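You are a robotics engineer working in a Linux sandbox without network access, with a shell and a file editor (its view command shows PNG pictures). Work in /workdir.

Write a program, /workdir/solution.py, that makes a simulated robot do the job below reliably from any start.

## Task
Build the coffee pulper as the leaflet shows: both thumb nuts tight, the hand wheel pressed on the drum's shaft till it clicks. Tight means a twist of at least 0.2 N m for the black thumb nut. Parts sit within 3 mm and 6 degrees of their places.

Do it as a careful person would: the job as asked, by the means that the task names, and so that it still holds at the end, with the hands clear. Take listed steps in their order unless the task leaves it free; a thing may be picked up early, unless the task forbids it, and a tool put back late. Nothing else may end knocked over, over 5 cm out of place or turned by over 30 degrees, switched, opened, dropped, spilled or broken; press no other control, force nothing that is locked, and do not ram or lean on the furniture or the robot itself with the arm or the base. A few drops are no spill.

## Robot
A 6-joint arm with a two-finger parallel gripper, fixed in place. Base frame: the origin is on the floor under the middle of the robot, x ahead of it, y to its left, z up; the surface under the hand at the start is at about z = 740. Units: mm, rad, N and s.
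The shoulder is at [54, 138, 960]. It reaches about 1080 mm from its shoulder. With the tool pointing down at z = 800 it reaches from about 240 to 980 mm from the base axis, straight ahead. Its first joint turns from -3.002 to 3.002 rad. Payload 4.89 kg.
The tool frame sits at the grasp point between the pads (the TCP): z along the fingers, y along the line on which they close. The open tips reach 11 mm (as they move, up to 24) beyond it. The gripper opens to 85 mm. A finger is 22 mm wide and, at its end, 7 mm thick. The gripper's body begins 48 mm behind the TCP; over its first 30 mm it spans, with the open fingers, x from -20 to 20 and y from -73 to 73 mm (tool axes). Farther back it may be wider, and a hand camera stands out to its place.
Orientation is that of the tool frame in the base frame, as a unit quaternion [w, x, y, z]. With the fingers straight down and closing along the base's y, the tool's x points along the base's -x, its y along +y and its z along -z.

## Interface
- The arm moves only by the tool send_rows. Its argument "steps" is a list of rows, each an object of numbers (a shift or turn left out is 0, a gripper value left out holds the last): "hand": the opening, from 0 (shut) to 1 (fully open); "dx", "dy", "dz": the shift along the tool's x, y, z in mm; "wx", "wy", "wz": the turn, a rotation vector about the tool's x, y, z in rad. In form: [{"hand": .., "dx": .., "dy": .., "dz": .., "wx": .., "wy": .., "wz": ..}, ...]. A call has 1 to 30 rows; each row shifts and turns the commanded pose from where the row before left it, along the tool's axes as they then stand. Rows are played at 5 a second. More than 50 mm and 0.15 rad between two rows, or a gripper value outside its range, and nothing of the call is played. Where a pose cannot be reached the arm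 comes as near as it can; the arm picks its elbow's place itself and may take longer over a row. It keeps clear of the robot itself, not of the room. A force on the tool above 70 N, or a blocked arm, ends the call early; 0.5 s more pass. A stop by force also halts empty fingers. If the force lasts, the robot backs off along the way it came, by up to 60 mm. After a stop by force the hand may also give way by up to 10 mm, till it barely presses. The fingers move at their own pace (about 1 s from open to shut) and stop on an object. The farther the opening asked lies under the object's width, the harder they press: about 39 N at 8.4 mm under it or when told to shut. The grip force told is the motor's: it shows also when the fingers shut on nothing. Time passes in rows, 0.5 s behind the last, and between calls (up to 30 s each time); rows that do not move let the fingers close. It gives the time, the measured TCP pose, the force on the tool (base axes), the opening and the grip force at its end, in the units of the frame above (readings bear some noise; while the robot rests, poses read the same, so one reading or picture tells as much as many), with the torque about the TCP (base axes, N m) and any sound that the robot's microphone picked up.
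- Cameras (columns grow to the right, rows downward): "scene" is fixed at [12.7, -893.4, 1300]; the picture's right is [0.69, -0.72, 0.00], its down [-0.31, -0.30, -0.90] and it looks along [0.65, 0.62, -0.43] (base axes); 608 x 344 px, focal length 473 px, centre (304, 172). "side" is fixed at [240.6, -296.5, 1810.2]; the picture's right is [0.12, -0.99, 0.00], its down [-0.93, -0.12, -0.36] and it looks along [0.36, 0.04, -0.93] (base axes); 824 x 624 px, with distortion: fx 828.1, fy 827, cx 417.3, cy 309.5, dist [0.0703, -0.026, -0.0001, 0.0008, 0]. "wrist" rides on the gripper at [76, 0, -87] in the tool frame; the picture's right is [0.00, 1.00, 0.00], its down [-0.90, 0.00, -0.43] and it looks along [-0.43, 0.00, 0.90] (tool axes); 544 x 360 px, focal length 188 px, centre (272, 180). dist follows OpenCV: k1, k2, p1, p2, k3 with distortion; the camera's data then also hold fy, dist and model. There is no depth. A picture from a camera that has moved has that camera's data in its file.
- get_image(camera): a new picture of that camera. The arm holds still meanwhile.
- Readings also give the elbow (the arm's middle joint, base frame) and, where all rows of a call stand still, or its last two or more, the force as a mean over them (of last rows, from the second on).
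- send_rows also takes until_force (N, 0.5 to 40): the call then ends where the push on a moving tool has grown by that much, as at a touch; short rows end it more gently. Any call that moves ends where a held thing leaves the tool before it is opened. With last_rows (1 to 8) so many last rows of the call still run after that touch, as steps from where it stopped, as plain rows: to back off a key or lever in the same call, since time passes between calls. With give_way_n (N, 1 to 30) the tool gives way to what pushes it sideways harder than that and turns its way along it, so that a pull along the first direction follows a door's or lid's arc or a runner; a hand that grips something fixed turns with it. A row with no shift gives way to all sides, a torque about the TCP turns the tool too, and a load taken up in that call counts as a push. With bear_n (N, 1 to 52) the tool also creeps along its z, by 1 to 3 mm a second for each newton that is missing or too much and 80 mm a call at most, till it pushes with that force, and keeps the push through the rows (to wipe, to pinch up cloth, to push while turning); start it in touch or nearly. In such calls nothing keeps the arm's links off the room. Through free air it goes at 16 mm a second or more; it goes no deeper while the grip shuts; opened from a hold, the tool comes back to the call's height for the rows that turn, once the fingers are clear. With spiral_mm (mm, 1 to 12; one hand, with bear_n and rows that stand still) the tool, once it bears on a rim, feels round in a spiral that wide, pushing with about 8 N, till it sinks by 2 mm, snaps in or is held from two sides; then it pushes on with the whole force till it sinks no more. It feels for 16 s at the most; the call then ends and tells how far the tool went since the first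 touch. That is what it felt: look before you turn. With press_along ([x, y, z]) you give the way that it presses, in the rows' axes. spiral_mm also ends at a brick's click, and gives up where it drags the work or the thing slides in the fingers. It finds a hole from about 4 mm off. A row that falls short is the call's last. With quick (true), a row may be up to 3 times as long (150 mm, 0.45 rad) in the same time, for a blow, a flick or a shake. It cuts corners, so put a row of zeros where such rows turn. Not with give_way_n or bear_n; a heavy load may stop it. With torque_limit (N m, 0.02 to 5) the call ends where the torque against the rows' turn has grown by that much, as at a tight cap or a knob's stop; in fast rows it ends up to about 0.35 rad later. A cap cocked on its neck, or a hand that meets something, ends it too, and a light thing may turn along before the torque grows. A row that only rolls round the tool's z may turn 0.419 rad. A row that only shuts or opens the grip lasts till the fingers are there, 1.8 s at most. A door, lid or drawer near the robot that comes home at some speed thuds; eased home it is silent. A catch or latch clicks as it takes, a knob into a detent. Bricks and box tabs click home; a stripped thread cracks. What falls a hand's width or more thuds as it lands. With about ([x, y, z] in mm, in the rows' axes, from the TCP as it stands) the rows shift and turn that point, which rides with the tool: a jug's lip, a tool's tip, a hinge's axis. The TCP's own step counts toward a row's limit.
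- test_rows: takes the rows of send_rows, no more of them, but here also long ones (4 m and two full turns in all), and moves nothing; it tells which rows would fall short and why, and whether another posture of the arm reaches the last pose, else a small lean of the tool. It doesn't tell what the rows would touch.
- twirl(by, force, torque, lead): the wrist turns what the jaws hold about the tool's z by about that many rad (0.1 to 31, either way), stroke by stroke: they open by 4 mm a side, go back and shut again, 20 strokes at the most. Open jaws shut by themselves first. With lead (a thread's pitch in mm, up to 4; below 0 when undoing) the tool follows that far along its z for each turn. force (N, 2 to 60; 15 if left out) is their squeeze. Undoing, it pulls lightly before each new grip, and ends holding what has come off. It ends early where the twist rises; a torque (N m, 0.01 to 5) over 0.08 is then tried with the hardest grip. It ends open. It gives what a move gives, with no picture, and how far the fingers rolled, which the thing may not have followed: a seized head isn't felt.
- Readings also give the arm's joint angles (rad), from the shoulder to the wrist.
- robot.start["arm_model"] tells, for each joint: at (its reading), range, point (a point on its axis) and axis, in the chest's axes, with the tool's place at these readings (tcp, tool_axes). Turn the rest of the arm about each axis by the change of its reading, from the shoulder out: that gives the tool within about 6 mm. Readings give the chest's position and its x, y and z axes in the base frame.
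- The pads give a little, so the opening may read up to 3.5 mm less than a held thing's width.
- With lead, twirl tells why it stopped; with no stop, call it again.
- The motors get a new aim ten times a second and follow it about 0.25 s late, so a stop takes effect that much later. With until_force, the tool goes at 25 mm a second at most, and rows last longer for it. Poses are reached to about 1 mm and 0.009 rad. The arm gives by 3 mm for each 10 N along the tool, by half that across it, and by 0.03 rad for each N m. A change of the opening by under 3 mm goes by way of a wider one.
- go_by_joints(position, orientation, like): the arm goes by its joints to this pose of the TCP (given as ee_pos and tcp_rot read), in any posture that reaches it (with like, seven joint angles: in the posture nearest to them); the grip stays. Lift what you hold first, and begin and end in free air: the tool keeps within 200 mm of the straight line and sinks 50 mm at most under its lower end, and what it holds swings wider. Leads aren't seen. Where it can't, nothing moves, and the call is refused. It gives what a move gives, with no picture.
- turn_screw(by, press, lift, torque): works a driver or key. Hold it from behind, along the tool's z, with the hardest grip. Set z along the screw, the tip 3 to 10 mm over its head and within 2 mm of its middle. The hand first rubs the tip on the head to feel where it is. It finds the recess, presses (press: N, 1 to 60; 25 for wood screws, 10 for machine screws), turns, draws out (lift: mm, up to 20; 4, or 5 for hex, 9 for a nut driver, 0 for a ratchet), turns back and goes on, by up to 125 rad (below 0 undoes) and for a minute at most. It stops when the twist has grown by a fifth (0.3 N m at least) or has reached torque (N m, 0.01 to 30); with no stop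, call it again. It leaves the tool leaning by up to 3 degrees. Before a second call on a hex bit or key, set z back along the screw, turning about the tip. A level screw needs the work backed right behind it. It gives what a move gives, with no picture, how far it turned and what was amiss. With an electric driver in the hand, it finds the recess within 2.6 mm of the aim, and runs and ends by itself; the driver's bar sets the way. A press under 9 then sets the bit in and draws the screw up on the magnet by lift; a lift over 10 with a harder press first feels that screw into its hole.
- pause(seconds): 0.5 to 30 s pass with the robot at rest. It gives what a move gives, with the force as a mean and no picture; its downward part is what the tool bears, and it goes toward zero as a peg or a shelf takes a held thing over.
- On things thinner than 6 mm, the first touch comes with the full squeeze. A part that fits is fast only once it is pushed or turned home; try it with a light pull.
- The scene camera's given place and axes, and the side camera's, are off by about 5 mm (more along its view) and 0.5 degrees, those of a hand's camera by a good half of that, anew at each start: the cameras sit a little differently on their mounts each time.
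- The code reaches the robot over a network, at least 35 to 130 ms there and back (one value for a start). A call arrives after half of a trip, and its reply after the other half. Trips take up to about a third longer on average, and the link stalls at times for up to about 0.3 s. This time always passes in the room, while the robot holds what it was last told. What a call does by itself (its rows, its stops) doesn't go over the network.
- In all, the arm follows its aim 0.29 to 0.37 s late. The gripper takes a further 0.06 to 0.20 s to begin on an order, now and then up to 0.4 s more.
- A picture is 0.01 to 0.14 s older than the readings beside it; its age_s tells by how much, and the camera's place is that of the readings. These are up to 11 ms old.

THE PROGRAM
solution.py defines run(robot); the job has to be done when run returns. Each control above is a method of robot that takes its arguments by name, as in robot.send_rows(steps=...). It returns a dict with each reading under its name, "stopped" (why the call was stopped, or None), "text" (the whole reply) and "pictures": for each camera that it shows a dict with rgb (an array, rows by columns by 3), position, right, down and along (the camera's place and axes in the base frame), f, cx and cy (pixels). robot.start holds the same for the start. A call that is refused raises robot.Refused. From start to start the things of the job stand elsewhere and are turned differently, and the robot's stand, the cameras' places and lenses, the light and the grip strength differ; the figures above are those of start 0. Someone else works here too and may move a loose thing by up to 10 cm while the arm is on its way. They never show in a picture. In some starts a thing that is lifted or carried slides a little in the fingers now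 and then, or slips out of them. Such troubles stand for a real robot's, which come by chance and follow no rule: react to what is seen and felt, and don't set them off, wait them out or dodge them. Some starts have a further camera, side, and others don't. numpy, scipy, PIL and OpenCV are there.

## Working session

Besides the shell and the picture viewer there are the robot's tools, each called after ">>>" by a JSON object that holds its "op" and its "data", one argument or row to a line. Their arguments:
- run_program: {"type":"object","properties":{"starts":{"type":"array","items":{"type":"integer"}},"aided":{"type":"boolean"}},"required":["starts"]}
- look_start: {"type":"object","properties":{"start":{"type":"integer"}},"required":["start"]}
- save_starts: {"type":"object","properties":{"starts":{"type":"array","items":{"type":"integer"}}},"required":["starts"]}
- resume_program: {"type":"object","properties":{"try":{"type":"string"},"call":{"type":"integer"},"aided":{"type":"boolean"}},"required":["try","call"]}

Start 0 reads:
t: 0.0
ee_pos: [538.2, 155.6, 1093.0]
tcp_rot: [0.0, 0.0, 1.0, 0.0]
force: [-0.1, 0.2, 0.1]
moment: [0.01, 0.03, -0.02]
grip_width: 85.1
grasp_force: 0.1
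joint angles: [0.045, -0.01, 0.0, 1.709, 1.698, 1.571, 0.045]
elbow: [55.0, 5.6, 1387.7]
chest position: [0.3, -0.1, 959.9]
chest axes: [[1.0, -0.0002, 0.0], [0.0002, 1.0, 0.0], [0.0, 0.0, 1.0]]
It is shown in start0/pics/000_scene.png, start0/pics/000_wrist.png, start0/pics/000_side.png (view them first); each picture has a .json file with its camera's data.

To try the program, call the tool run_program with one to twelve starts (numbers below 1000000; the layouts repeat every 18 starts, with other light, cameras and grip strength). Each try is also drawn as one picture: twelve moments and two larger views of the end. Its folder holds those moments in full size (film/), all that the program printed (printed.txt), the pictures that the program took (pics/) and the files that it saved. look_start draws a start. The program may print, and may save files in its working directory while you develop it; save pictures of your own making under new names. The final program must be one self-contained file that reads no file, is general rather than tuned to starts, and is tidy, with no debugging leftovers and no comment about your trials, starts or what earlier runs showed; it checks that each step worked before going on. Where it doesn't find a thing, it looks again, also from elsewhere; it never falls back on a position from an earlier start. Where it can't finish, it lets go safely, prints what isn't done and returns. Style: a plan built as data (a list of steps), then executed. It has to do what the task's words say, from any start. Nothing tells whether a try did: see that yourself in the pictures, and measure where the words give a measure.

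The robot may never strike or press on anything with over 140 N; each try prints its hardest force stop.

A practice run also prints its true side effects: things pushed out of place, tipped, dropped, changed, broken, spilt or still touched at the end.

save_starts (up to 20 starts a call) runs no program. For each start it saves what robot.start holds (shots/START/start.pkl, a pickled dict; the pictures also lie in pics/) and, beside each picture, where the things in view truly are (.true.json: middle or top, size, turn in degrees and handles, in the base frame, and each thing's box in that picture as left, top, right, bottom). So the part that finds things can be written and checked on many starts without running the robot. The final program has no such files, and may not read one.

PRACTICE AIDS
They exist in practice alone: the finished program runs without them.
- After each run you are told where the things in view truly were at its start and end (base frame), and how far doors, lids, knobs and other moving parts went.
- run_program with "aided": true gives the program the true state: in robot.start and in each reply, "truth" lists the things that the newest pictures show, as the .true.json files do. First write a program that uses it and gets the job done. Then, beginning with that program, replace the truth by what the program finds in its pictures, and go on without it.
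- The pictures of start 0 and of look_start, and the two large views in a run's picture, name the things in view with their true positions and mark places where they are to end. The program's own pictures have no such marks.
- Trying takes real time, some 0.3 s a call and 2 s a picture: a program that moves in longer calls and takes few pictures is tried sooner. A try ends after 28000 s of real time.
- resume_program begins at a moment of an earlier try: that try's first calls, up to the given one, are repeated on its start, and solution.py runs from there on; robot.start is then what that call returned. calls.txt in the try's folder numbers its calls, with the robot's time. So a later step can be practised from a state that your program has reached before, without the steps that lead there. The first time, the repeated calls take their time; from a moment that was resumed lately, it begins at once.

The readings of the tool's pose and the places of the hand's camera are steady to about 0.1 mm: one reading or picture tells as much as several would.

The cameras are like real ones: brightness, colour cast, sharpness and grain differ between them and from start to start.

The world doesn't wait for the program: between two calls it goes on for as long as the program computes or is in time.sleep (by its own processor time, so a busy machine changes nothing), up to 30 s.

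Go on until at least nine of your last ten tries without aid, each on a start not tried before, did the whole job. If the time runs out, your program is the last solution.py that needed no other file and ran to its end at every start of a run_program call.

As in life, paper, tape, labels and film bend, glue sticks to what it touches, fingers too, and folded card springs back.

```bash
cd /workdir; ls -laR . | head -60; nproc; free -g; python3 -c "import numpy, scipy, cv2, PIL; print(numpy.__version__, scipy.__version__, cv2.__version__, PIL.__version__)"
```

```text
.:
total 16
drwxr-xr-x  4 agent agent 4096 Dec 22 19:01 .
drwxr-xr-x 22 root  root  4096 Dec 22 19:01 ..
drwxr-xr-x  2 agent agent 4096 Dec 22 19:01 pics
drwxr-xr-x  3 agent agent 4096 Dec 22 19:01 start0

./pics:
total 8
drwxr-xr-x 2 agent agent 4096 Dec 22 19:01 .
drwxr-xr-x 4 agent agent 4096 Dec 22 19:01 ..

./start0:
total 12
drwxr-xr-x 3 agent agent 4096 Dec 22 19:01 .
drwxr-xr-x 4 agent agent 4096 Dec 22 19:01 ..
drwxr-xr-x 2 agent agent 4096 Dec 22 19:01 pics

./start0/pics:
total 1220
drwxr-xr-x 2 agent agent   4096 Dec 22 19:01 .
drwxr-xr-x 3 agent agent   4096 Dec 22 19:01 ..
-rw-r--r-- 1 agent agent    195 Jan  1  1970 000_scene.json
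-rw-r--r-- 1 agent agent 341984 Jan  1  1970 000_scene.png
-rw-r--r-- 1 agent agent    273 Jan  1  1970 000_side.json
-rw-r--r-- 1 agent agent 611283 Jan  1  1970 000_side.png
-rw-r--r-- 1 agent agent    195 Jan  1  1970 000_wrist.json
-rw-r--r-- 1 agent agent 266967 Jan  1  1970 000_wrist.png
2
               total        used        free      shared  buff/cache   available
Mem:               3           0           3           0           0           3
Swap:              0           0           0
2.3.5 1.16.1 4.12.0 12.3.0
```

View /workdir/start0/pics/000_scene.png

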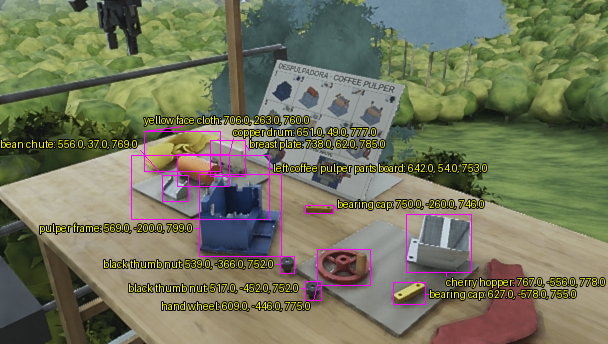

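View /workdir/start0/pics/000_wrist.png

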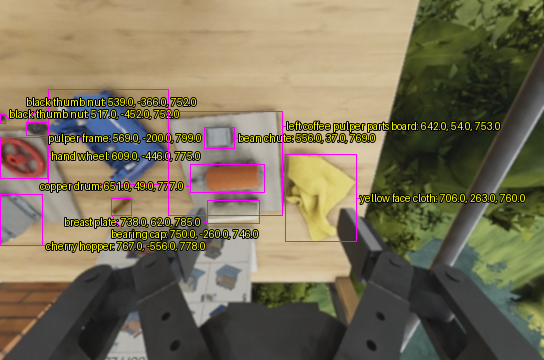

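View /workdir/start0/pics/000_side.png

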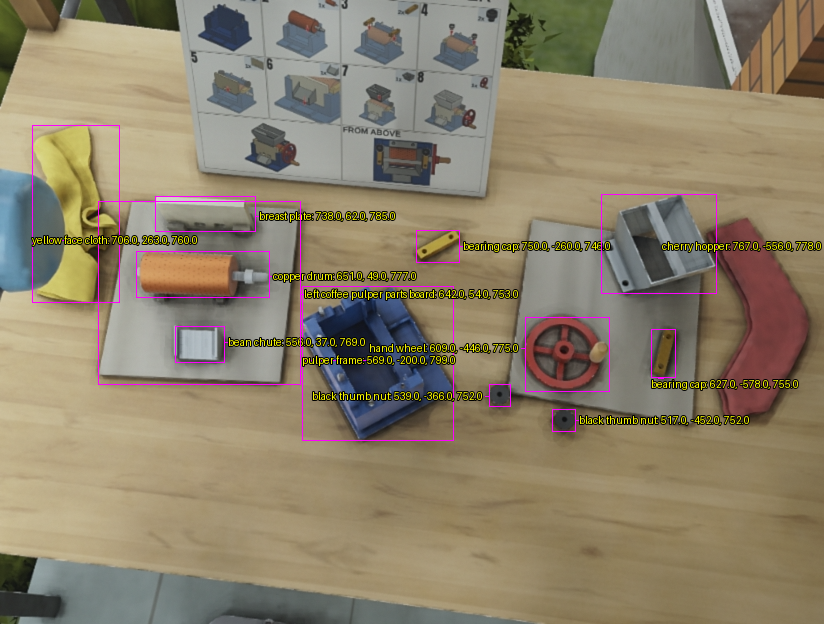

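>>> {"op": "save_starts", "data": {
  "starts": [0,1,2,3,4,5,6,7,8,9,10,11,12,13,14,15,16,17]
}}

```text
shots/0: start.pkl, pics/000_scene.true.json, pics/000_wrist.true.json, pics/000_side.true.json
shots/1: start.pkl, pics/000_scene.true.json, pics/000_wrist.true.json, pics/000_side.true.json
shots/2: start.pkl, pics/000_scene.true.json, pics/000_wrist.true.json, pics/000_side.true.json
shots/3: start.pkl, pics/000_scene.true.json, pics/000_wrist.true.json, pics/000_side.true.json
shots/4: start.pkl, pics/000_scene.true.json, pics/000_wrist.true.json, pics/000_side.true.json
shots/5: start.pkl, pics/000_scene.true.json, pics/000_wrist.true.json, pics/000_side.true.json
shots/6: start.pkl, pics/000_scene.true.json, pics/000_wrist.true.json, pics/000_side.true.json
shots/7: start.pkl, pics/000_scene.true.json, pics/000_wrist.true.json, pics/000_side.true.json
shots/8: start.pkl, pics/000_scene.true.json, pics/000_wrist.true.json, pics/000_side.true.json
shots/9: start.pkl, pics/000_scene.true.json, pics/000_wrist.true.json, pics/000_side.true.json
shots/10: start.pkl, pics/000_scene.true.json, pics/000_wrist.true.json, pics/000_side.true.json
shots/11: start.pkl, pics/000_scene.true.json, pics/000_wrist.true.json, pics/000_side.true.json
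shots/12: start.pkl, pics/000_scene.true.json, pics/000_wrist.true.json, pics/000_side.true.json
shots/13: start.pkl, pics/000_scene.true.json, pics/000_wrist.true.json, pics/000_side.true.json
shots/14: start.pkl, pics/000_scene.true.json, pics/000_wrist.true.json, pics/000_side.true.json
shots/15: start.pkl, pics/000_scene.true.json, pics/000_wrist.true.json, pics/000_side.true.json
shots/16: start.pkl, pics/000_scene.true.json, pics/000_wrist.true.json, pics/000_side.true.json
shots/17: start.pkl, pics/000_scene.true.json, pics/000_wrist.true.json, pics/000_side.true.json
```

```bash
cd /workdir; cat start0/pics/*.json; ls -R shots | head -40
```

```text
{"position": [12.7, -893.4, 1300.0], "right": [0.692, -0.7219, 0.0], "down": [-0.3127, -0.2997, -0.9013], "along": [0.6507, 0.6237, -0.4331], "f": 472.6, "cx": 304.0, "cy": 172.0, "age_s": 0.048}{"position": [240.6, -296.5, 1810.2], "right": [0.1241, -0.9923, 0.0], "down": [-0.926, -0.1159, -0.3594], "along": [0.3566, 0.0446, -0.9332], "f": 828.1, "cx": 417.3, "cy": 309.5, "fy": 827.0, "dist": [0.0703, -0.026, -0.0001, 0.0008, 0], "model": "radial", "age_s": 0.04}{"position": [461.7, 156.3, 1179.6], "right": [0.0007, 1.0, -0.0005], "down": [0.9026, -0.0005, 0.4305], "along": [0.4305, -0.0008, -0.9026], "f": 187.7, "cx": 272.0, "cy": 180.0, "age_s": 0.045}shots:
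0
1
10
11
12
13
14
15
16
17
2
3
4
5
6
7
8
9

shots/0:
pics
start.pkl

shots/0/pics:
000_scene.json
000_scene.png
000_scene.true.json
000_side.json
000_side.png
000_side.true.json
000_wrist.json
000_wrist.png
000_wrist.true.json

shots/1:
pics
start.pkl

shots/1/pics:
```

```bash
cd /workdir; python3 -c "
import pickle, json
s=pickle.load(open('shots/0/start.pkl','rb'))
for k,v in s.items():
    if k=='pictures':
        for c,p in v.items(): print(c,{a:(b if a!='rgb' else b.shape) for a,b in p.items()})
    else: print(k,':',v)
"; cat shots/0/pics/000_side.true.json
```

```text
stopped : None
text : t: 0.0
ee_pos: [538.2, 155.6, 1093.0]
tcp_rot: [0.0, 0.0, 1.0, 0.0]
force: [-0.1, 0.2, 0.1]
moment: [0.01, 0.03, -0.02]
grip_width: 85.1
grasp_force: 0.1
joint angles: [0.045, -0.01, 0.0, 1.709, 1.698, 1.571, 0.045]
elbow: [55.0, 5.6, 1387.7]
chest position: [0.3, -0.1, 959.9]
chest axes: [[1.0, -0.0002, 0.0], [0.0002, 1.0, 0.0], [0.0, 0.0, 1.0]]
t : 0.0
ee_pos : [538.2, 155.6, 1093.0]
tcp_rot : [0.0, 0.0, 1.0, 0.0]
force : [-0.1, 0.2, 0.1]
moment : [0.01, 0.03, -0.02]
grip_width : 85.1
grasp_force : 0.1
joint angles : [0.045, -0.01, 0.0, 1.709, 1.698, 1.571, 0.045]
elbow : [55.0, 5.6, 1387.7]
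chest position : [0.3, -0.1, 959.9]
chest axes : [[1.0, -0.0002, 0.0], [0.0002, 1.0, 0.0], [0.0, 0.0, 1.0]]
scene {'position': array([  12.7, -893.4, 1300. ]), 'right': array([ 0.692 , -0.7219,  0.    ]), 'down': array([-0.3127, -0.2997, -0.9013]), 'along': array([ 0.6507,  0.6237, -0.4331]), 'f': 472.6, 'cx': 304.0, 'cy': 172.0, 'age_s': 0.048, 'rgb': (344, 608, 3)}
wrist {'position': array([ 461.7,  156.3, 1179.6]), 'right': array([ 7.e-04,  1.e+00, -5.e-04]), 'down': array([ 9.026e-01, -5.000e-04,  4.305e-01]), 'along': array([ 4.305e-01, -8.000e-04, -9.026e-01]), 'f': 187.7, 'cx': 272.0, 'cy': 180.0, 'age_s': 0.045, 'rgb': (360, 544, 3)}
side {'position': array([ 240.6, -296.5, 1810.2]), 'right': array([ 0.1241, -0.9923,  0.    ]), 'down': array([-0.926 , -0.1159, -0.3594]), 'along': array([ 0.3566,  0.0446, -0.9332]), 'f': 828.1, 'cx': 417.3, 'cy': 309.5, 'fy': 827.0, 'dist': array([ 0.0703, -0.026 , -0.0001,  0.0008,  0.    ]), 'model': 'radial', 'age_s': 0.04, 'rgb': (624, 824, 3)}
arm_model : {'at': [0.0452, -0.0096, 0.0, 1.70798, 1.69821, 1.5708, 0.04538], 'range': [[-2.96706, 2.96706], [-1.65806, 1.95477], [0.0, 0.0], [0.03491, 2.86234], [-1.15192, 4.76475], [-2.96706, 2.96706], [-3.05433, 3.05433]], 'point': [[60.0, 0.0, 0.0], [53.8, 137.9, 0.0], [53.8, 137.9, 0.0], [55.6, 6.8, 425.0], [444.0, 24.4, 375.1], [438.3, 151.2, 375.1], [538.2, 155.7, 275.1]], 'axis': [[0.0, 0.0, 1.0], [-0.0451, 0.999, 0.0], [0.0, 0.0, 0.0], [-0.0451, 0.999, 0.0], [0.0451, -0.999, 0.0], [-0.999, -0.0451, 0.0], [0.0, 0.0, -1.0]], 'slides': [False, False, False, False, False, False, False], 'tcp': [538.2, 155.7, 133.1], 'tool_axes': [[-1.0, 0.0002, 0.0], [0.0002, 1.0, 0.0], [0.0, 0.0, -1.0]]}
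{"time_s": 0.0, "things": [{"name": "pulper frame", "centre": [569.0, -200.0, 799.0], "size": [168.0, 140.0, 118.0], "yaw": 36.0, "tilt": 0, "foot_top_z": [740.0, 858.0], "box": [302, 286, 453, 440]}, {"name": "copper drum", "centre": [651.0, 49.0, 777.0], "size": [56.0, 56.0, 176.0], "yaw": -175.0, "tilt": 90, "foot_top_z": [748.0, 806.0], "box": [136, 251, 269, 297]}, {"name": "breast plate", "centre": [738.0, 62.0, 785.0], "size": [118.0, 10.0, 72.0], "yaw": -85.0, "tilt": 0, "foot_top_z": [749.0, 821.0], "box": [155, 196, 255, 231]}, {"name": "bean chute", "centre": [556.0, 37.0, 769.0], "size": [56.0, 34.0, 40.0], "yaw": -85.0, "tilt": 0, "foot_top_z": [749.0, 789.0], "box": [175, 326, 224, 362]}, {"name": "bearing cap", "centre": [750.0, -260.0, 746.0], "size": [14.0, 64.0, 12.0], "yaw": 38.0, "tilt": 0, "foot_top_z": [740.0, 752.0], "box": [416, 230, 459, 262]}, {"name": "bearing cap", "centre": [627.0, -578.0, 755.0], "size": [14.0, 64.0, 12.0], "yaw": -102.0, "tilt": 0, "foot_top_z": [749.0, 761.0], "box": [651, 329, 675, 377]}, {"name": "cherry hopper", "centre": [767.0, -556.0, 778.0], "size": [112.0, 109.0, 58.0], "yaw": 24.0, "tilt": 0, "foot_top_z": [749.0, 807.0], "box": [601, 194, 716, 293]}, {"name": "black thumb nut", "centre": [517.0, -452.0, 752.0], "size": [27.0, 26.0, 24.0], "yaw": 144.0, "tilt": 0, "foot_top_z": [740.0, 764.0], "box": [552, 409, 575, 431]}, {"name": "black thumb nut", "centre": [539.0, -366.0, 752.0], "size": [27.0, 26.0, 24.0], "yaw": 42.0, "tilt": 0, "foot_top_z": [740.0, 764.0], "box": [489, 384, 510, 406]}, {"name": "hand wheel", "centre": [609.0, -446.0, 775.0], "size": [102.0, 100.0, 53.0], "yaw": -93.0, "tilt": 0, "foot_top_z": [749.0, 802.0], "box": [525, 317, 609, 391]}, {"name": "left coffee pulper parts board", "centre":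 [642.0, 54.0, 753.0], "size": [240.0, 260.0, 27.0], "yaw": -85.0, "tilt": 0, "foot_top_z": [740.0, 767.0], "box": [98, 201, 300, 384]}, {"name": "yellow face cloth", "centre": [706.0, 263.0, 760.0], "corners": [[862.0, 314.0, 746.0], [675.0, 373.0, 745.0], [599.0, 197.0, 757.0], [879.0, 282.0, 743.0]], "top_z": 797.0, "own_corners": [[608.0, 277.0, 743.0], [685.0, 205.0, 743.0], [879.0, 282.0, 743.0], [675.0, 373.0, 745.0]], "lies_open": 0.34, "box": [32, 125, 119, 302]}]}
```

View /workdir/shots/0/pics/000_side.png

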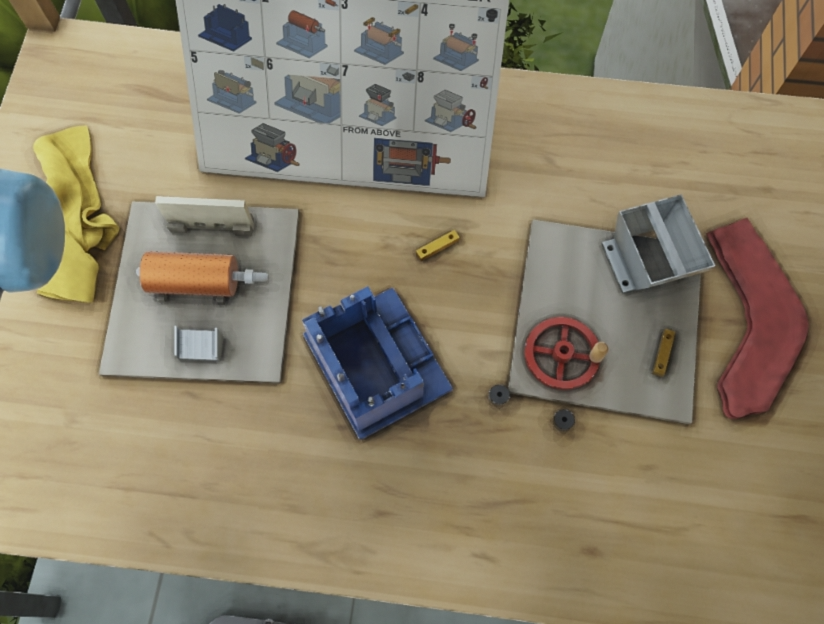

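```bash
cd /workdir; mkdir -p dev; cat > dev/mont.py <<'E'
import sys
from PIL import Image, ImageDraw
def mont(files,out,cols,scale=1.0,labels=None):
    ims=[Image.open(f).convert('RGB') if isinstance(f,str) else Image.fromarray(f) for f in files]
    ims=[i.resize((int(i.width*scale),int(i.height*scale)),Image.LANCZOS) for i in ims]
    w=max(i.width for i in ims);h=max(i.height for i in ims)
    M=Image.new('RGB',(w*cols,h*((len(ims)+cols-1)//cols)))
    for k,i in enumerate(ims):
        M.paste(i,(k%cols*w,k//cols*h))
        ImageDraw.Draw(M).text((k%cols*w+3,k//cols*h+3),str(labels[k] if labels else (files[k] if isinstance(files[k],str) else k)),fill=(255,0,255))
    M.save(out)
if __name__=='__main__':
    mont(sys.argv[4:],sys.argv[1],int(sys.argv[2]),float(sys.argv[3]))
E
python3 dev/mont.py dev/m1.png 3 0.75 shots/{1..9}/pics/000_side.png; python3 dev/mont.py dev/m2.png 3 0.75 shots/{10..17}/pics/000_side.png
python3 - <<'E'
import json,pickle
for s in range(18):
    st=pickle.load(open(f'/workdir/shots/{s}/start.pkl','rb'))
    print('==',s,st['ee_pos'],st['tcp_rot'],st['chest position'],st['joint angles'],{c:(p['rgb'].shape[:2],p['f'],'dist' in p) for c,p in st['pictures'].items()})
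    seen={}
    for c in st['pictures']:
        for t in json.load(open(f'/workdir/shots/{s}/pics/000_{c}.true.json'))['things']:
            seen[(t['name'],tuple(t['centre']))]=t
    print('  ', '; '.join(f"{t['name'][:14]} {[int(x) for x in t['centre']]} {t.get('yaw')}" for k,t in sorted(seen.items())))
E
```

```text
== 0 [538.2, 155.6, 1093.0] [0.0, 0.0, 1.0, 0.0] [0.3, -0.1, 959.9] [0.045, -0.01, 0.0, 1.709, 1.698, 1.571, 0.045] {'scene': ((344, 608), 472.6, False), 'wrist': ((360, 544), 187.7, False), 'side': ((624, 824), 828.1, True)}
   bean chute [556, 37, 769] -85.0; bearing cap [627, -578, 755] -102.0; bearing cap [750, -260, 746] 38.0; black thumb nu [517, -452, 752] 144.0; black thumb nu [539, -366, 752] 42.0; breast plate [738, 62, 785] -85.0; cherry hopper [767, -556, 778] 24.0; copper drum [651, 49, 777] -175.0; hand wheel [609, -446, 775] -93.0; left coffee pu [642, 54, 753] -85.0; pulper frame [569, -200, 799] 36.0; yellow face cl [706, 263, 760] None
== 1 [638.8, -78.9, 1105.3] [0.0, 0.0, 1.0, 0.0] [-0.1, -0.2, 960.0] [-0.367, 0.183, 0.0, 1.464, 1.649, 1.571, -0.367] {'scene': ((344, 608), 472.6, False), 'wrist': ((360, 544), 187.7, False), 'side': ((624, 824), 511.0, True)}
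   bean chute [757, -185, 769] -137.0; bearing cap [412, -370, 746] 49.0; bearing cap [499, -534, 752] 88.0; black thumb nu [438, -805, 761] -117.0; black thumb nu [693, -591, 752] 179.0; breast plate [890, -312, 785] -137.0; cherry hopper [520, -663, 778] -135.0; copper drum [826, -253, 777] 133.0; hand wheel [360, -583, 775] -157.0; left coffee pu [824, -242, 753] -137.0; pulper frame [650, -452, 799] -46.0
== 2 [241.3, -423.1, 1034.7] [0.0, 0.0, 1.0, 0.0] [0.1, -0.1, 959.9] [-1.461, -0.087, 0.0, 1.932, 1.847, 1.571, -1.461] {'scene': ((344, 608), 424.6, False), 'wrist': ((360, 544), 187.7, False), 'side': ((624, 824), 778.6, True)}
   bean chute [705, -221, 769] -132.0; bearing cap [314, -714, 755] -157.0; bearing cap [485, -555, 746] 51.0; black thumb nu [235, -608, 752] -145.0; black thumb nu [445, -793, 761] -83.0; breast plate [847, -338, 785] -132.0; cherry hopper [485, -698, 778] -135.0; copper drum [779, -283, 777] 138.0; hand wheel [379, -589, 775] -156.0; pulper frame [573, -448, 799] 69.0; right coffee p [400, -689, 744] -135.0
== 3 [351.3, 464.4, 1080.3] [0.0, 0.0, 1.0, 0.0] [-0.1, -0.2, 960.2] [0.764, 0.105, 0.0, 1.621, 1.724, 1.571, 0.764] {'scene': ((344, 608), 472.6, False), 'wrist': ((360, 544), 187.7, False), 'side': ((624, 824), 793.6, True)}
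   bean chute [78, 712, 769] -46.0; bearing cap [382, 478, 746] -124.0; bearing cap [440, 303, 746] -125.0; black thumb nu [699, 523, 752] -67.0; black thumb nu [749, 474, 752] -175.0; breast plate [203, 848, 785] -46.0; cherry hopper [538, 534, 778] -142.0; copper drum [145, 782, 777] -136.0; hand wheel [462, 392, 775] -45.0; pulper frame [315, 614, 799] -115.0; right coffee p [548, 400, 744] -45.0
== 4 [583.6, 211.5, 1068.9] [0.0, 0.0, 1.0, 0.0] [-0.1, 0.0, 959.8] [0.143, 0.148, 0.0, 1.6, 1.749, 1.571, 0.143] {'scene': ((344, 608), 407.6, False), 'wrist': ((360, 544), 187.7, False), 'side': ((624, 824), 602.8, True)}
   bean chute [100, 770, 769] -45.0; bearing cap [496, 277, 746] -159.0; bearing cap [588, 398, 755] -168.0; black thumb nu [434, 356, 752] 44.0; black thumb nu [564, 492, 761] 143.0; breast plate [224, 907, 785] -45.0; cherry hopper [540, 595, 778] -53.0; copper drum [166, 841, 777] -135.0; hand wheel [365, 448, 774] 117.0; pulper frame [320, 617, 799] 48.0; red sock [702, 350, 742] None; red sock [705, 348, 748] None; right coffee p [548, 470, 744] -45.0
== 5 [69.7, 515.8, 1088.9] [0.0, 0.0, 1.0, 0.0] [0.1, 0.1, 960.0] [1.29, 0.023, 0.0, 1.686, 1.709, 1.571, 1.29] {'scene': ((344, 608), 431.0, False), 'wrist': ((360, 544), 187.7, False), 'side': ((624, 824), 785.0, True)}
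   bean chute [37, 712, 769] -51.0; bearing cap [249, 351, 746] 56.0; bearing cap [634, 432, 755] 68.0; black thumb nu [392, 313, 752] 105.0; black thumb nu [671, 586, 752] 54.0; breast plate [174, 835, 785] -51.0; cherry hopper [521, 520, 778] -45.0; copper drum [110, 776, 777] -141.0; hand wheel [427, 427, 775] -45.0; left coffee pu [99, 775, 753] -51.0; pulper frame [325, 610, 799] 68.0
== 6 [558.6, 102.3, 1009.1] [0.0, 0.001, 1.0, 0.0] [0.0, -0.1, 960.1] [-0.063, 0.052, 0.0, 1.864, 1.916, 1.571, -0.063] {'scene': ((344, 608), 472.6, False), 'wrist': ((360, 544), 187.7, False), 'side': ((624, 824), 495.8, True)}
   bean chute [586, 176, 769] -82.0; bearing cap [559, -480, 746] 169.0; bearing cap [572, -413, 752] -115.0; black thumb nu [555, -343, 752] 118.0; black thumb nu [644, -193, 752] 16.0; breast plate [767, 211, 785] -82.0; cherry hopper [807, -255, 778] -166.0; copper drum [681, 193, 777] -172.0; hand wheel [712, -417, 775] -91.0; left coffee pu [672, 198, 753] -82.0; pulper frame [721, -37, 799] -3.0; yellow face cl [756, 413, 760] None
== 7 [560.4, -9.2, 1103.3] [0.0, 0.0, 1.0, 0.0] [-0.0, -0.0, 959.9] [-0.29, -0.017, 0.0, 1.689, 1.672, 1.571, -0.29] {'scene': ((344, 608), 472.6, False), 'wrist': ((360, 544), 187.7, False), 'side': ((624, 824), 650.1, True)}
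   bean chute [386, 581, 769] -47.0; bearing cap [573, 244, 746] 178.0; bearing cap [576, 149, 746] 167.0; black thumb nu [743, 478, 752] 49.0; black thumb nu [796, 449, 752] 152.0; breast plate [514, 713, 785] -47.0; cherry hopper [840, 343, 778] -45.0; copper drum [454, 649, 777] -137.0; hand wheel [795, 207, 775] -144.0; pulper frame [585, 460, 799] 135.0
== 8 [193.6, 460.6, 1107.2] [0.0, 0.0, 1.0, 0.0] [-0.1, -0.1, 960.1] [1.005, -0.072, 0.0, 1.73, 1.658, 1.571, 1.005] {'scene': ((344, 608), 471.2, False), 'wrist': ((360, 544), 187.7, False), 'side': ((624, 824), 663.8, True)}
   bean chute [272, 697, 769] -58.0; bearing cap [700, 242, 752] -73.0; bearing cap [833, 376, 755] -64.0; black thumb nu [610, 265, 752] -50.0; black thumb nu [764, 352, 761] -3.0; breast plate [422, 804, 785] -58.0; cherry hopper [770, 486, 778] -49.0; copper drum [351, 752, 777] -148.0; hand wheel [638, 395, 775] 148.0; pulper frame [453, 481, 799] 110.0
== 9 [520.6, -188.4, 1075.2] [0.0, 0.0, 1.0, 0.0] [0.0, -0.1, 960.1] [-0.661, -0.016, 0.0, 1.761, 1.745, 1.571, -0.661] {'scene': ((344, 608), 430.7, False), 'wrist': ((360, 544), 187.7, False), 'side': ((624, 824), 828.1, True)}
   bean chute [534, -37, 769] -90.0; bearing cap [378, -375, 746] -69.0; bearing cap [445, -516, 746] -52.0; black thumb nu [514, -381, 752] -174.0; black thumb nu [746, -408, 752] 162.0; breast plate [718, -27, 785] -90.0; cherry hopper [686, -501, 778] -90.0; copper drum [631, -33, 777] 180.0; hand wheel [554, -500, 775] -90.0; left coffee pu [622, -27, 753] -90.0; pulper frame [668, -270, 799] -74.0
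== 10 [481.0, -60.9, 1030.2] [0.0, 0.0, 1.0, 0.0] [0.1, -0.2, 960.0] [-0.464, -0.175, 0.0, 2.019, 1.845, 1.571, -0.464] {'scene': ((344, 608), 472.6, False), 'wrist': ((360, 544), 187.7, False), 'side': ((624, 824), 696.9, True)}
   bean chute [526, 229, 769] -92.0; bearing cap [528, -390, 752] -153.0; bearing cap [842, -348, 746] -35.0; black thumb nu [618, -289, 761] 149.0; black thumb nu [699, -386, 761] -153.0; breast plate [710, 232, 785] -92.0; cherry hopper [736, -251, 778] -90.0; copper drum [623, 230, 777] 178.0; hand wheel [592, -182, 775] 93.0; left coffee pu [614, 236, 753] -92.0; pulper frame [517, 1, 799] -162.0; right coffee p [670, -305, 744] -90.0
== 11 [413.5, -377.3, 1007.6] [0.0, -0.001, 1.0, 0.0] [-0.0, 0.0, 960.0] [-1.08, 0.073, 0.0, 1.847, 1.92, 1.571, -1.08] {'scene': ((344, 608), 472.6, False), 'wrist': ((360, 544), 187.7, False), 'side': ((624, 824), 828.1, True)}
   bean chute [840, -143, 769] -133.0; bearing cap [518, -353, 746] -139.0; bearing cap [712, -582, 746] 70.0; black thumb nu [553, -570, 761] 4.0; black thumb nu [617, -792, 752] 6.0; breast plate [981, -261, 785] -133.0; cherry hopper [626, -627, 778] -135.0; copper drum [913, -206, 777] 137.0; hand wheel [402, -514, 771] -79.0; pulper frame [755, -422, 799] 74.0; right coffee p [541, -619, 744] -135.0
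== 12 [391.5, 435.8, 1061.1] [0.0, 0.0, 1.0, 0.0] [-0.0, 0.2, 959.9] [0.674, 0.112, 0.0, 1.663, 1.775, 1.571, 0.674] {'scene': ((344, 608), 472.6, False), 'wrist': ((360, 544), 187.7, False), 'side': ((624, 824), 645.3, True)}
   bean chute [192, 703, 769] -49.0; bearing cap [624, 306, 755] -60.0; bearing cap [787, 479, 746] 34.0; black thumb nu [646, 371, 761] -39.0; black thumb nu [695, 351, 761] -67.0; breast plate [324, 832, 785] -49.0; cherry hopper [628, 485, 778] -45.0; copper drum [262, 770, 777] -139.0; hand wheel [476, 584, 766] 105.0; pulper frame [352, 458, 799] -139.0; right coffee p [619, 400, 744] -45.0
== 13 [353.7, 375.9, 1099.7] [0.0, 0.0, 1.0, 0.0] [-0.1, 0.1, 960.0] [0.623, -0.075, 0.0, 1.754, 1.679, 1.571, 0.623] {'scene': ((344, 608), 472.6, False), 'wrist': ((360, 544), 187.7, False), 'side': ((624, 824), 828.1, True)}
   bean chute [652, 491, 769] -92.0; bearing cap [599, -27, 746] 148.0; bearing cap [947, -56, 746] 135.0; black thumb nu [817, -160, 761] 31.0; black thumb nu [1036, -113, 752] 168.0; breast plate [836, 494, 785] -92.0; cherry hopper [851, 83, 776] 81.0; copper drum [749, 492, 777] 178.0; hand wheel [704, 0, 775] -90.0; pulper frame [646, 241, 799] 125.0
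== 14 [355.1, -311.4, 1056.0] [0.0, 0.0, 1.0, 0.0] [0.1, -0.2, 960.0] [-1.131, -0.18, 0.0, 1.957, 1.777, 1.571, -1.131] {'scene': ((344, 608), 472.6, False), 'wrist': ((360, 544), 187.7, False), 'side': ((624, 824), 684.0, True)}
   bean chute [587, 140, 769] -95.0; bearing cap [492, -416, 746] -94.0; bearing cap [762, -222, 746] 121.0; black thumb nu [554, -358, 761] 175.0; black thumb nu [761, -503, 761] 14.0; breast plate [771, 134, 785] -95.0; cherry hopper [736, -351, 778] -90.0; copper drum [683, 136, 777] 175.0; hand wheel [761, -58, 766] 88.0; pulper frame [581, -142, 799] 105.0
== 15 [470.7, -159.8, 1104.7] [0.0, 0.0, 1.0, 0.0] [0.0, -0.0, 959.9] [-0.681, -0.168, 0.0, 1.82, 1.655, 1.571, -0.679] {'scene': ((344, 608), 472.6, False), 'wrist': ((360, 544), 187.7, False), 'side': ((624, 824), 666.5, True)}
   bean chute [541, 322, 769] -86.0; bearing cap [429, -101, 746] -71.0; bearing cap [497, -195, 746] 71.0; black thumb nu [587, -262, 761] -14.0; black thumb nu [653, -287, 761] 177.0; breast plate [724, 346, 785] -86.0; cherry hopper [756, -138, 778] 163.0; copper drum [637, 333, 777] -176.0; hand wheel [599, -75, 774] 85.0; pulper frame [673, 76, 799] -1.0; right coffee p [670, -205, 744] -90.0
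== 16 [517.9, 385.6, 1088.7] [0.0, 0.0, 1.0, 0.0] [-0.0, -0.1, 960.1] [0.475, 0.223, 0.0, 1.461, 1.682, 1.571, 0.475] {'scene': ((344, 608), 472.6, False), 'wrist': ((360, 544), 187.7, False), 'side': ((624, 824), 694.1, True)}
   bean chute [239, 676, 769] -49.0; bearing cap [394, 370, 746] 169.0; bearing cap [806, 496, 746] 45.0; black thumb nu [557, 222, 752] -137.0; black thumb nu [750, 405, 761] 21.0; breast plate [371, 804, 785] -49.0; cherry hopper [630, 484, 778] -43.0; copper drum [309, 742, 777] -139.0; hand wheel [534, 345, 775] 62.0; pulper frame [453, 568, 799] 34.0; right coffee p [654, 364, 744] -45.0
== 17 [504.9, -166.0, 1088.2] [0.0, 0.0, 1.0, 0.0] [-0.1, 0.2, 959.9] [-0.642, -0.077, 0.0, 1.785, 1.709, 1.571, -0.642] {'scene': ((344, 608), 472.6, False), 'wrist': ((360, 544), 187.7, False), 'side': ((624, 824), 828.1, True)}
   bean chute [655, 148, 769] -90.0; bearing cap [584, -216, 746] -63.0; bearing cap [590, -426, 746] 168.0; black thumb nu [624, -458, 753] -108.0; black thumb nu [812, -232, 752] -21.0; breast plate [839, 159, 785] -90.0; cherry hopper [819, -424, 778] -150.0; copper drum [751, 152, 777] -180.0; hand wheel [628, -312, 774] 84.0; pulper frame [756, -89, 799] -96.0
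```

View /workdir/dev/m1.png

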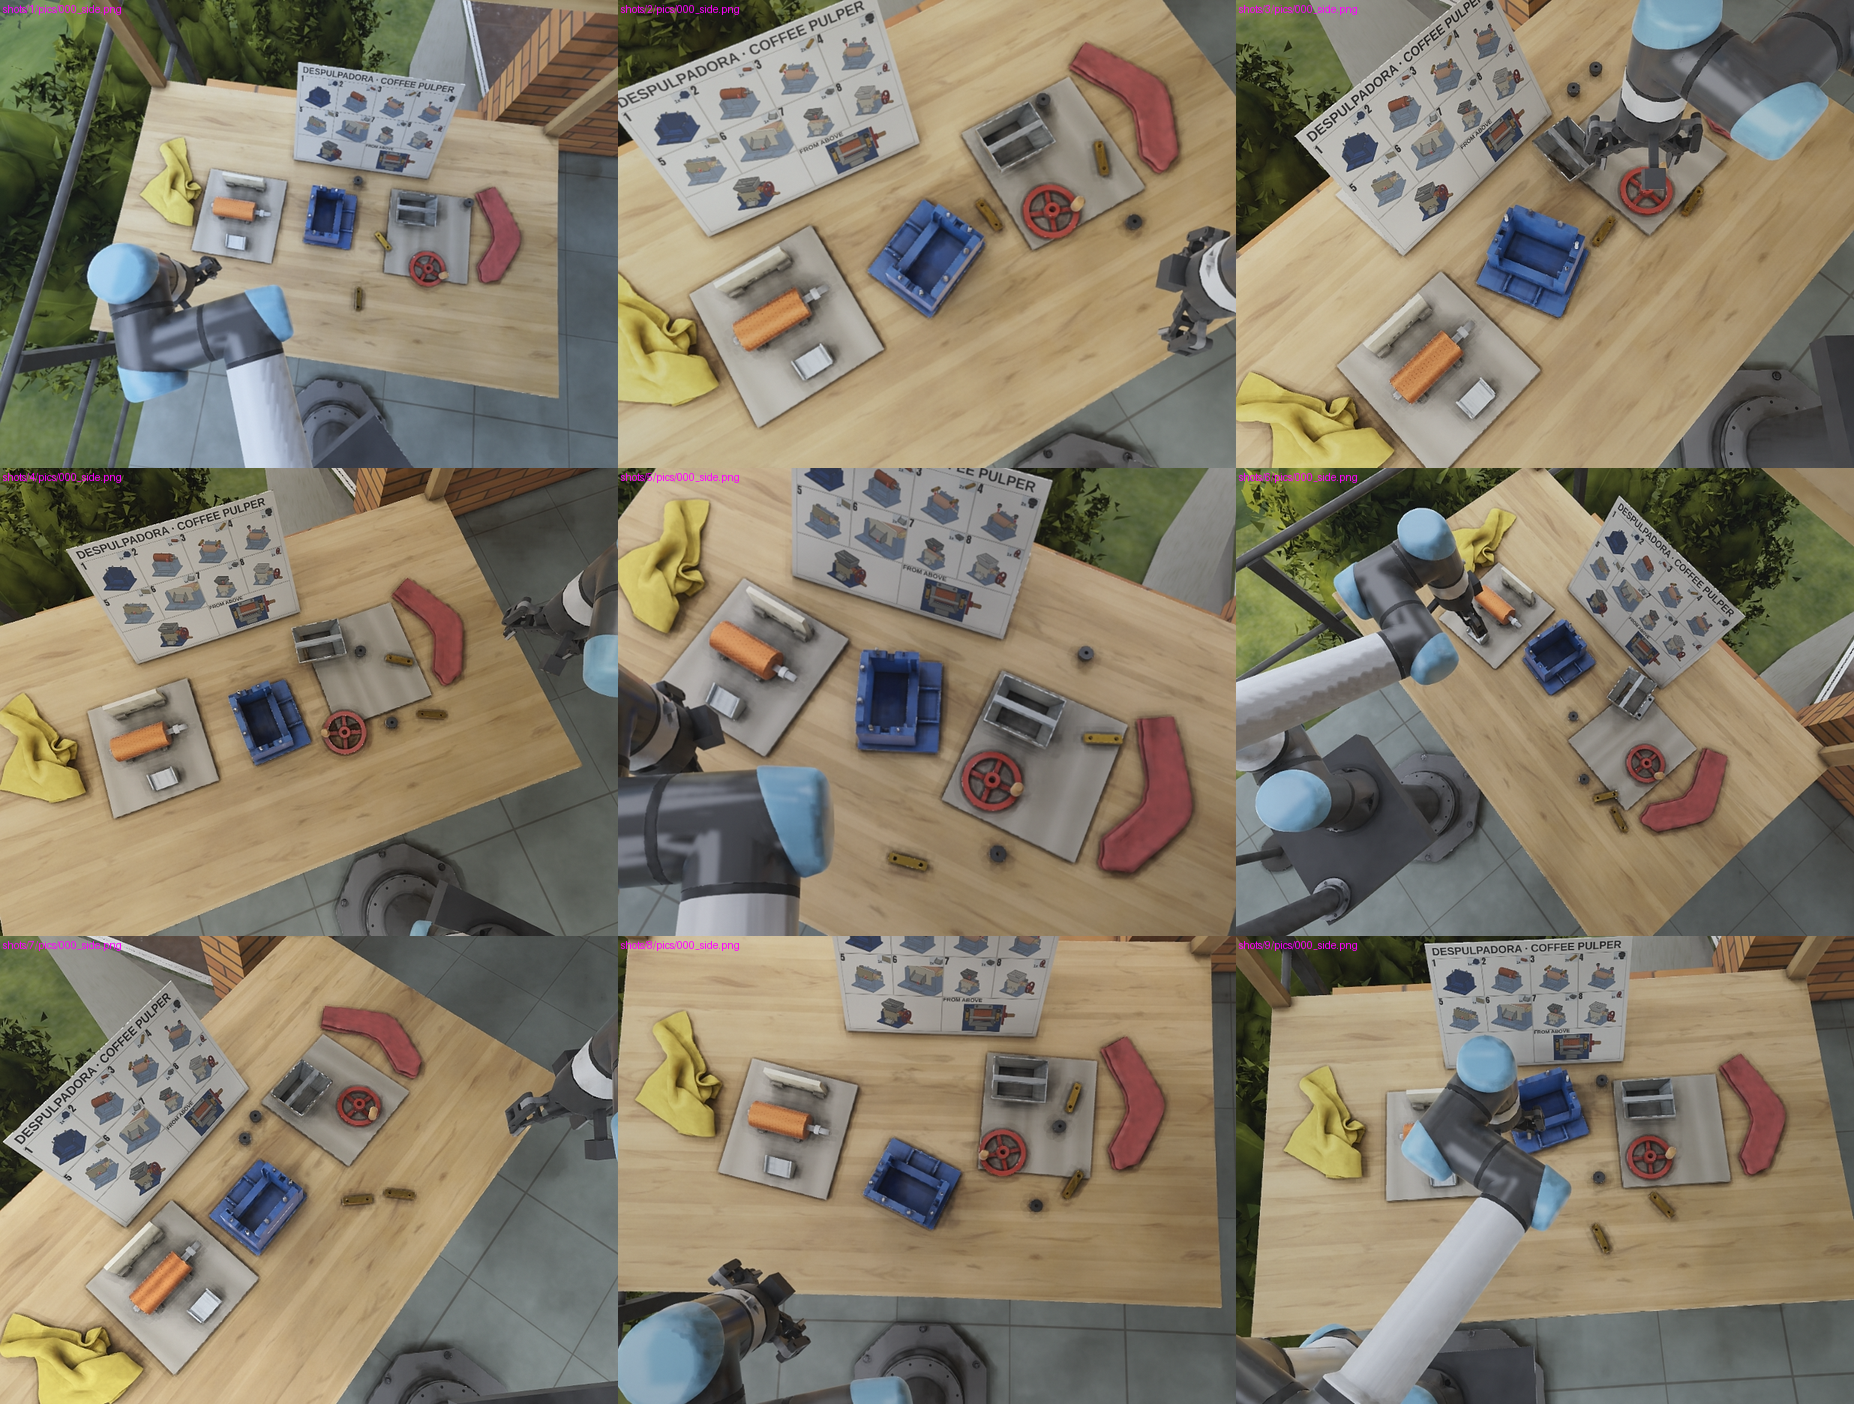

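View /workdir/dev/m2.png

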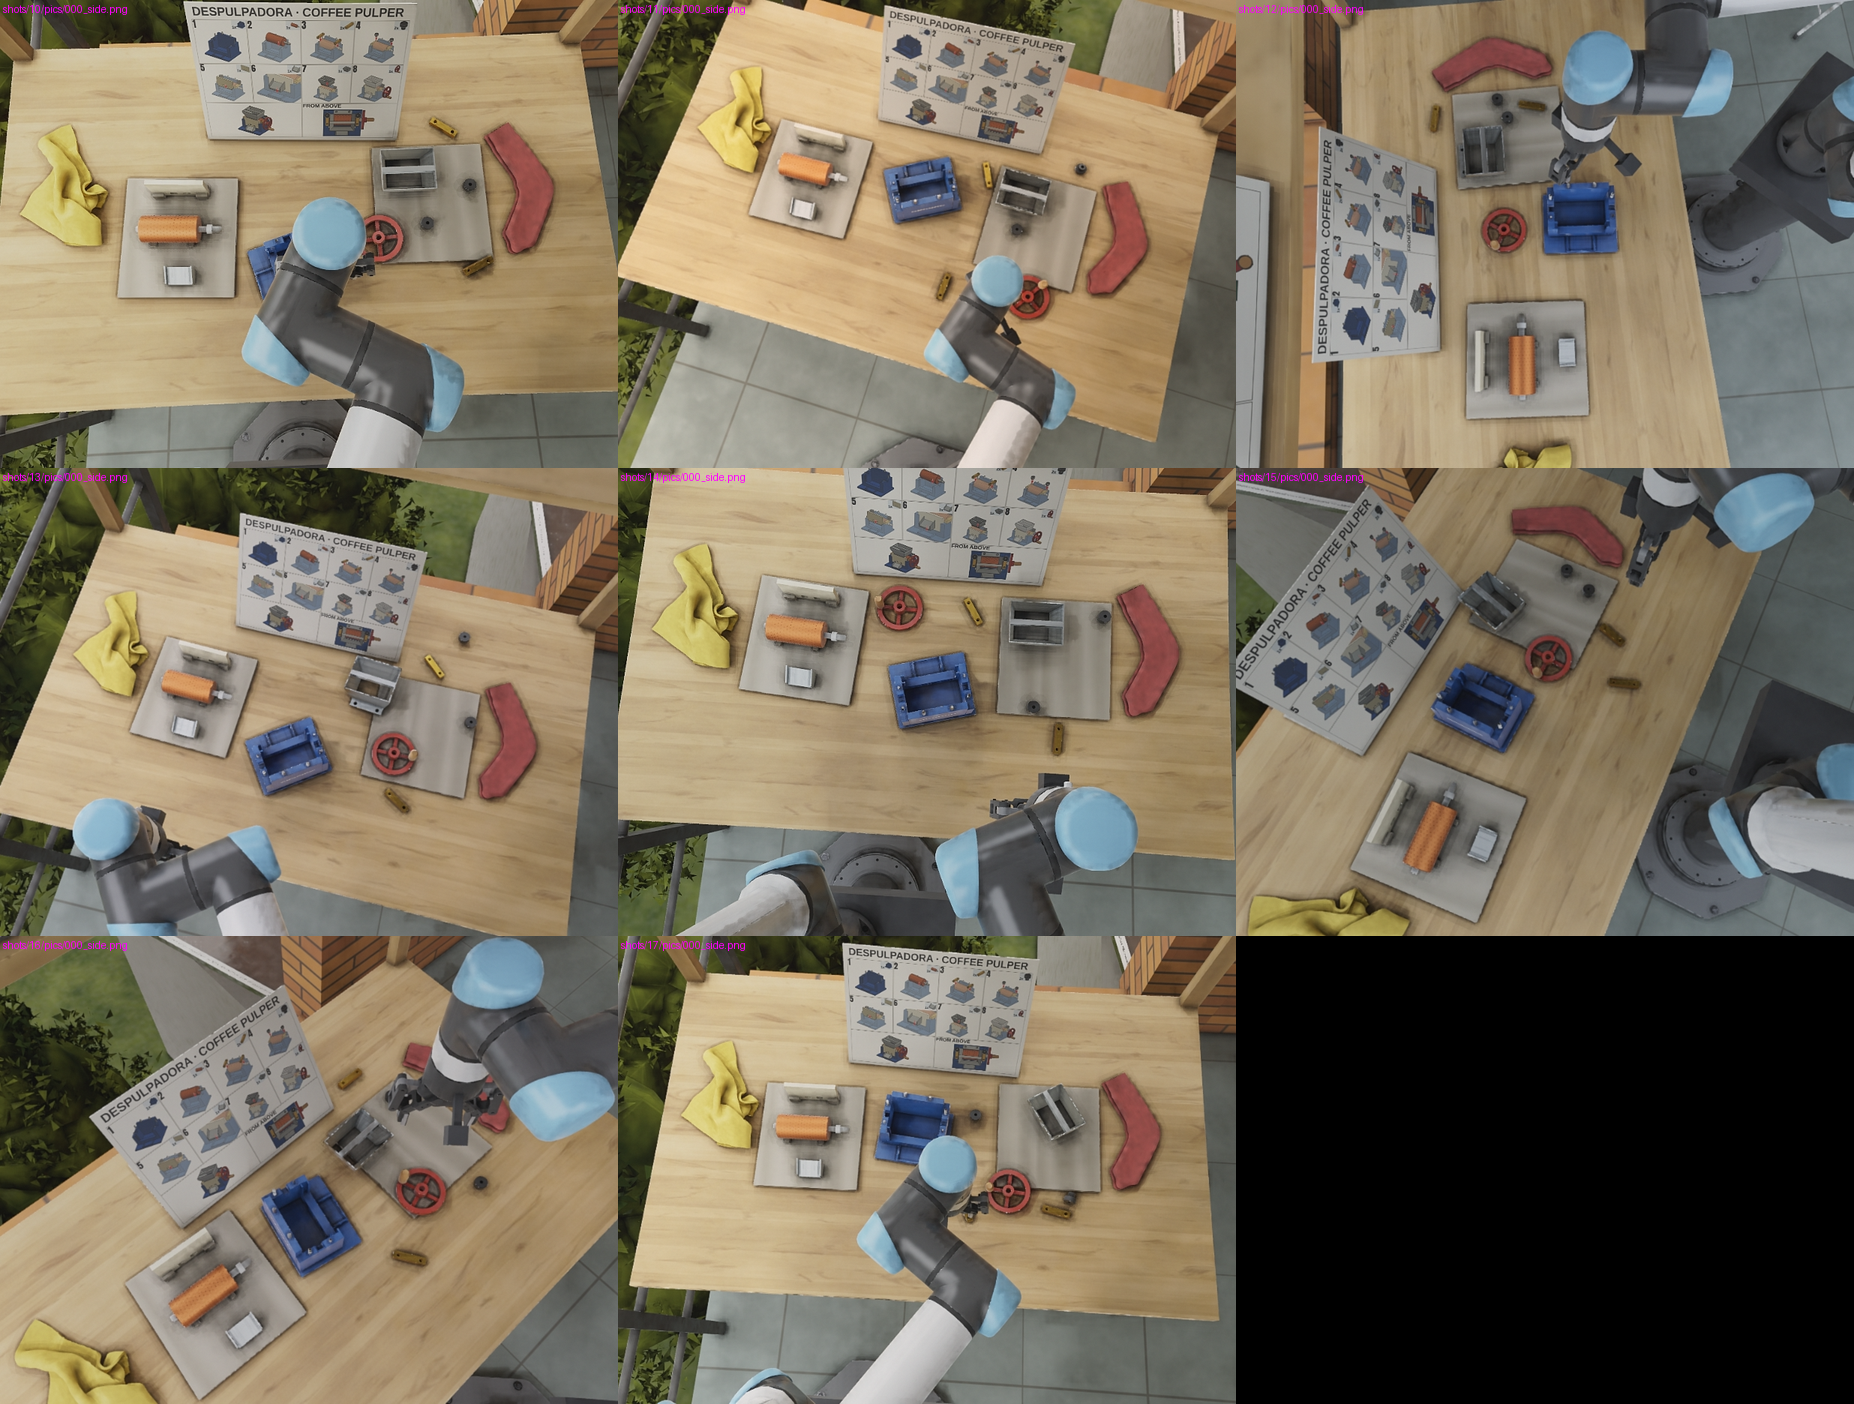

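```bash
cd /workdir; python3 - <<'E'
import json,pickle
for s in range(18):
    seen={}
    for c in ['scene','side','wrist']:
        for t in json.load(open(f'/workdir/shots/{s}/pics/000_{c}.true.json'))['things']:
            seen[(t['name'],tuple(t['centre']))]=t
    print(s, '; '.join(f"{t['name'][:10]} tilt{t.get('tilt')} {t.get('foot_top_z')} {t.get('size')}" for k,t in sorted(seen.items()) if t.get('tilt') not in (0,None) and 'drum' not in t['name']), [set(t)-{'name','centre','size','yaw','tilt','foot_top_z','box'} for t in seen.values() if 'cloth' not in t['name'] and 'sock' not in t['name'] and set(t)-{'name','centre','size','yaw','tilt','foot_top_z','box'}])
E
```

```text
0  []
1 bearing ca tilt15 [740.0, 765.0] [14.0, 64.0, 12.0] []
2  []
3  []
4 hand wheel tilt9 [736.0, 812.0] [102.0, 100.0, 53.0] []
5  []
6 bearing ca tilt11 [740.0, 764.0] [14.0, 64.0, 12.0] []
7  []
8 bearing ca tilt11 [740.0, 764.0] [14.0, 64.0, 12.0] []
9  []
10 bearing ca tilt16 [740.0, 763.0] [14.0, 64.0, 12.0]; hand wheel tilt11 [739.0, 812.0] [102.0, 100.0, 53.0] []
11 black thum tilt180 [740.0, 764.0] [27.0, 26.0, 24.0]; hand wheel tilt6 [738.0, 805.0] [102.0, 100.0, 53.0] []
12  []
13 cherry hop tilt8 [738.0, 814.0] [112.0, 109.0, 58.0] []
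14  []
15 hand wheel tilt10 [739.0, 809.0] [102.0, 100.0, 53.0] []
16  []
17 black thum tilt90 [735.0, 771.0] [27.0, 26.0, 24.0]; hand wheel tilt9 [737.0, 811.0] [102.0, 100.0, 53.0] []
```

```bash
cd /workdir; cat > dev/lib0.py <<'E'
import numpy as np, pickle, math
from scipy.spatial.transform import Rotation as Rot

def q2R(q): return Rot.from_quat([q[1],q[2],q[3],q[0]]).as_matrix()
def R2q(R):
    x,y,z,w=Rot.from_matrix(R).as_quat(); return [float(w),float(x),float(y),float(z)]
def unit(v): v=np.asarray(v,float); return v/np.linalg.norm(v)
def Rz(a): return Rot.from_rotvec([0,0,a]).as_matrix()
def Rx(a): return Rot.from_rotvec([a,0,0]).as_matrix()
def Ry(a): return Rot.from_rotvec([0,a,0]).as_matrix()
DOWN=np.diag([-1.,1.,-1.])
CAMP=np.array([76,0,-87.])
CAMR=np.array([[0,1,0],[-0.9026,0,-0.4305],[-0.4305,0,0.9026]]).T
class Arm:
    def __init__(s,robot):
        s.r=robot; s.last=robot.start; s.p=np.array(s.last['ee_pos'],float); s.R=q2R(s.last['tcp_rot']); s.hand=1.0; s.n=0
    def rows(s,p,R,step=45,rstep=0.14,hand=None):
        rv=Rot.from_matrix(s.R.T@R).as_rotvec()
        n=max(1,int(math.ceil(max(np.linalg.norm(p-s.p)/step,np.linalg.norm(rv)/rstep))))
        out=[];Rc=s.R
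        for i in range(n):
            d=Rc.T@(p-s.p)/n; w=rv/n
            out.append(dict(dx=d[0],dy=d[1],dz=d[2],wx=w[0],wy=w[1],wz=w[2],hand=s.hand if hand is None else hand))
            Rc=Rc@Rot.from_rotvec(w).as_matrix()
        return [{k:float(v) for k,v in r.items()} for r in out]
    def move(s,p,R=None,hand=None,step=45,rstep=0.14,**kw):
        p=np.asarray(p,float); R=s.R if R is None else R
        rows=s.rows(p,R,step,rstep,hand)
        if hand is not None: s.hand=hand
        for i in range(0,len(rows),30):
            s.last=s.r.send_rows(steps=rows[i:i+30],**kw)
            if s.last['stopped']: print('STOPPED',s.last['stopped']); break
        s.p=np.array(s.last['ee_pos'],float); s.R=q2R(s.last['tcp_rot'])
        return s.last
    def look(s,target,az,el,dist,name):
        """camera at az (direction of view, deg), el (deg below the horizon)"""
        a=np.radians(az);e=np.radians(el)
        al=np.array([np.cos(a)*np.cos(e),np.sin(a)*np.cos(e),-np.sin(e)])
        ri=np.array([np.sin(a),-np.cos(a),0]); dn=np.cross(al,ri)
        Rc=np.stack([ri,dn,al],1); R=Rc@CAMR.T
        p=np.asarray(target,float)-al*dist-R@CAMP
        s.move(p,R); return s.snap(name)
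    def snap(s,name,cam='wrist'):
        r=s.r.get_image(camera=cam); pic=r['pictures'][cam]
        pickle.dump(dict(pic=pic,ee=r.get('ee_pos'),q=r.get('tcp_rot'),truth=r.get('truth')),open(f'{name}.pkl','wb'))
        print(name,r.get('ee_pos'),r.get('tcp_rot'),r.get('joint angles'))
        return pic
E
cat dev/lib0.py > solution.py; cat >> solution.py <<'E'
def run(robot):
    print(robot.start.keys()); print(robot.start.get('truth'))
    a=Arm(robot)
    r=robot.get_image(camera='wrist'); print(r.keys(), r['text'])
    R=Rz(np.pi-0.001)@DOWN
    print(robot.test_rows(steps=[dict(wz=3.0)]))
    r=a.move([600,-200,1100],DOWN); print(r.keys(), r['text'], r['pictures'].keys())
    a.snap('a0')
    # leaflet: hand camera on the robot's side, tool leaning forward
    for k,(p,t) in enumerate([([720,-130,1000],0.5),([760,-130,960],0.6),([780,-60,930],0.6),([780,-200,930],0.6),([760,-60,860],0.6),([760,-200,860],0.6)]):
        a.move(p,Ry(-t)@DOWN); a.snap(f'leaf{k}')
E
```

```text
(no output)
```

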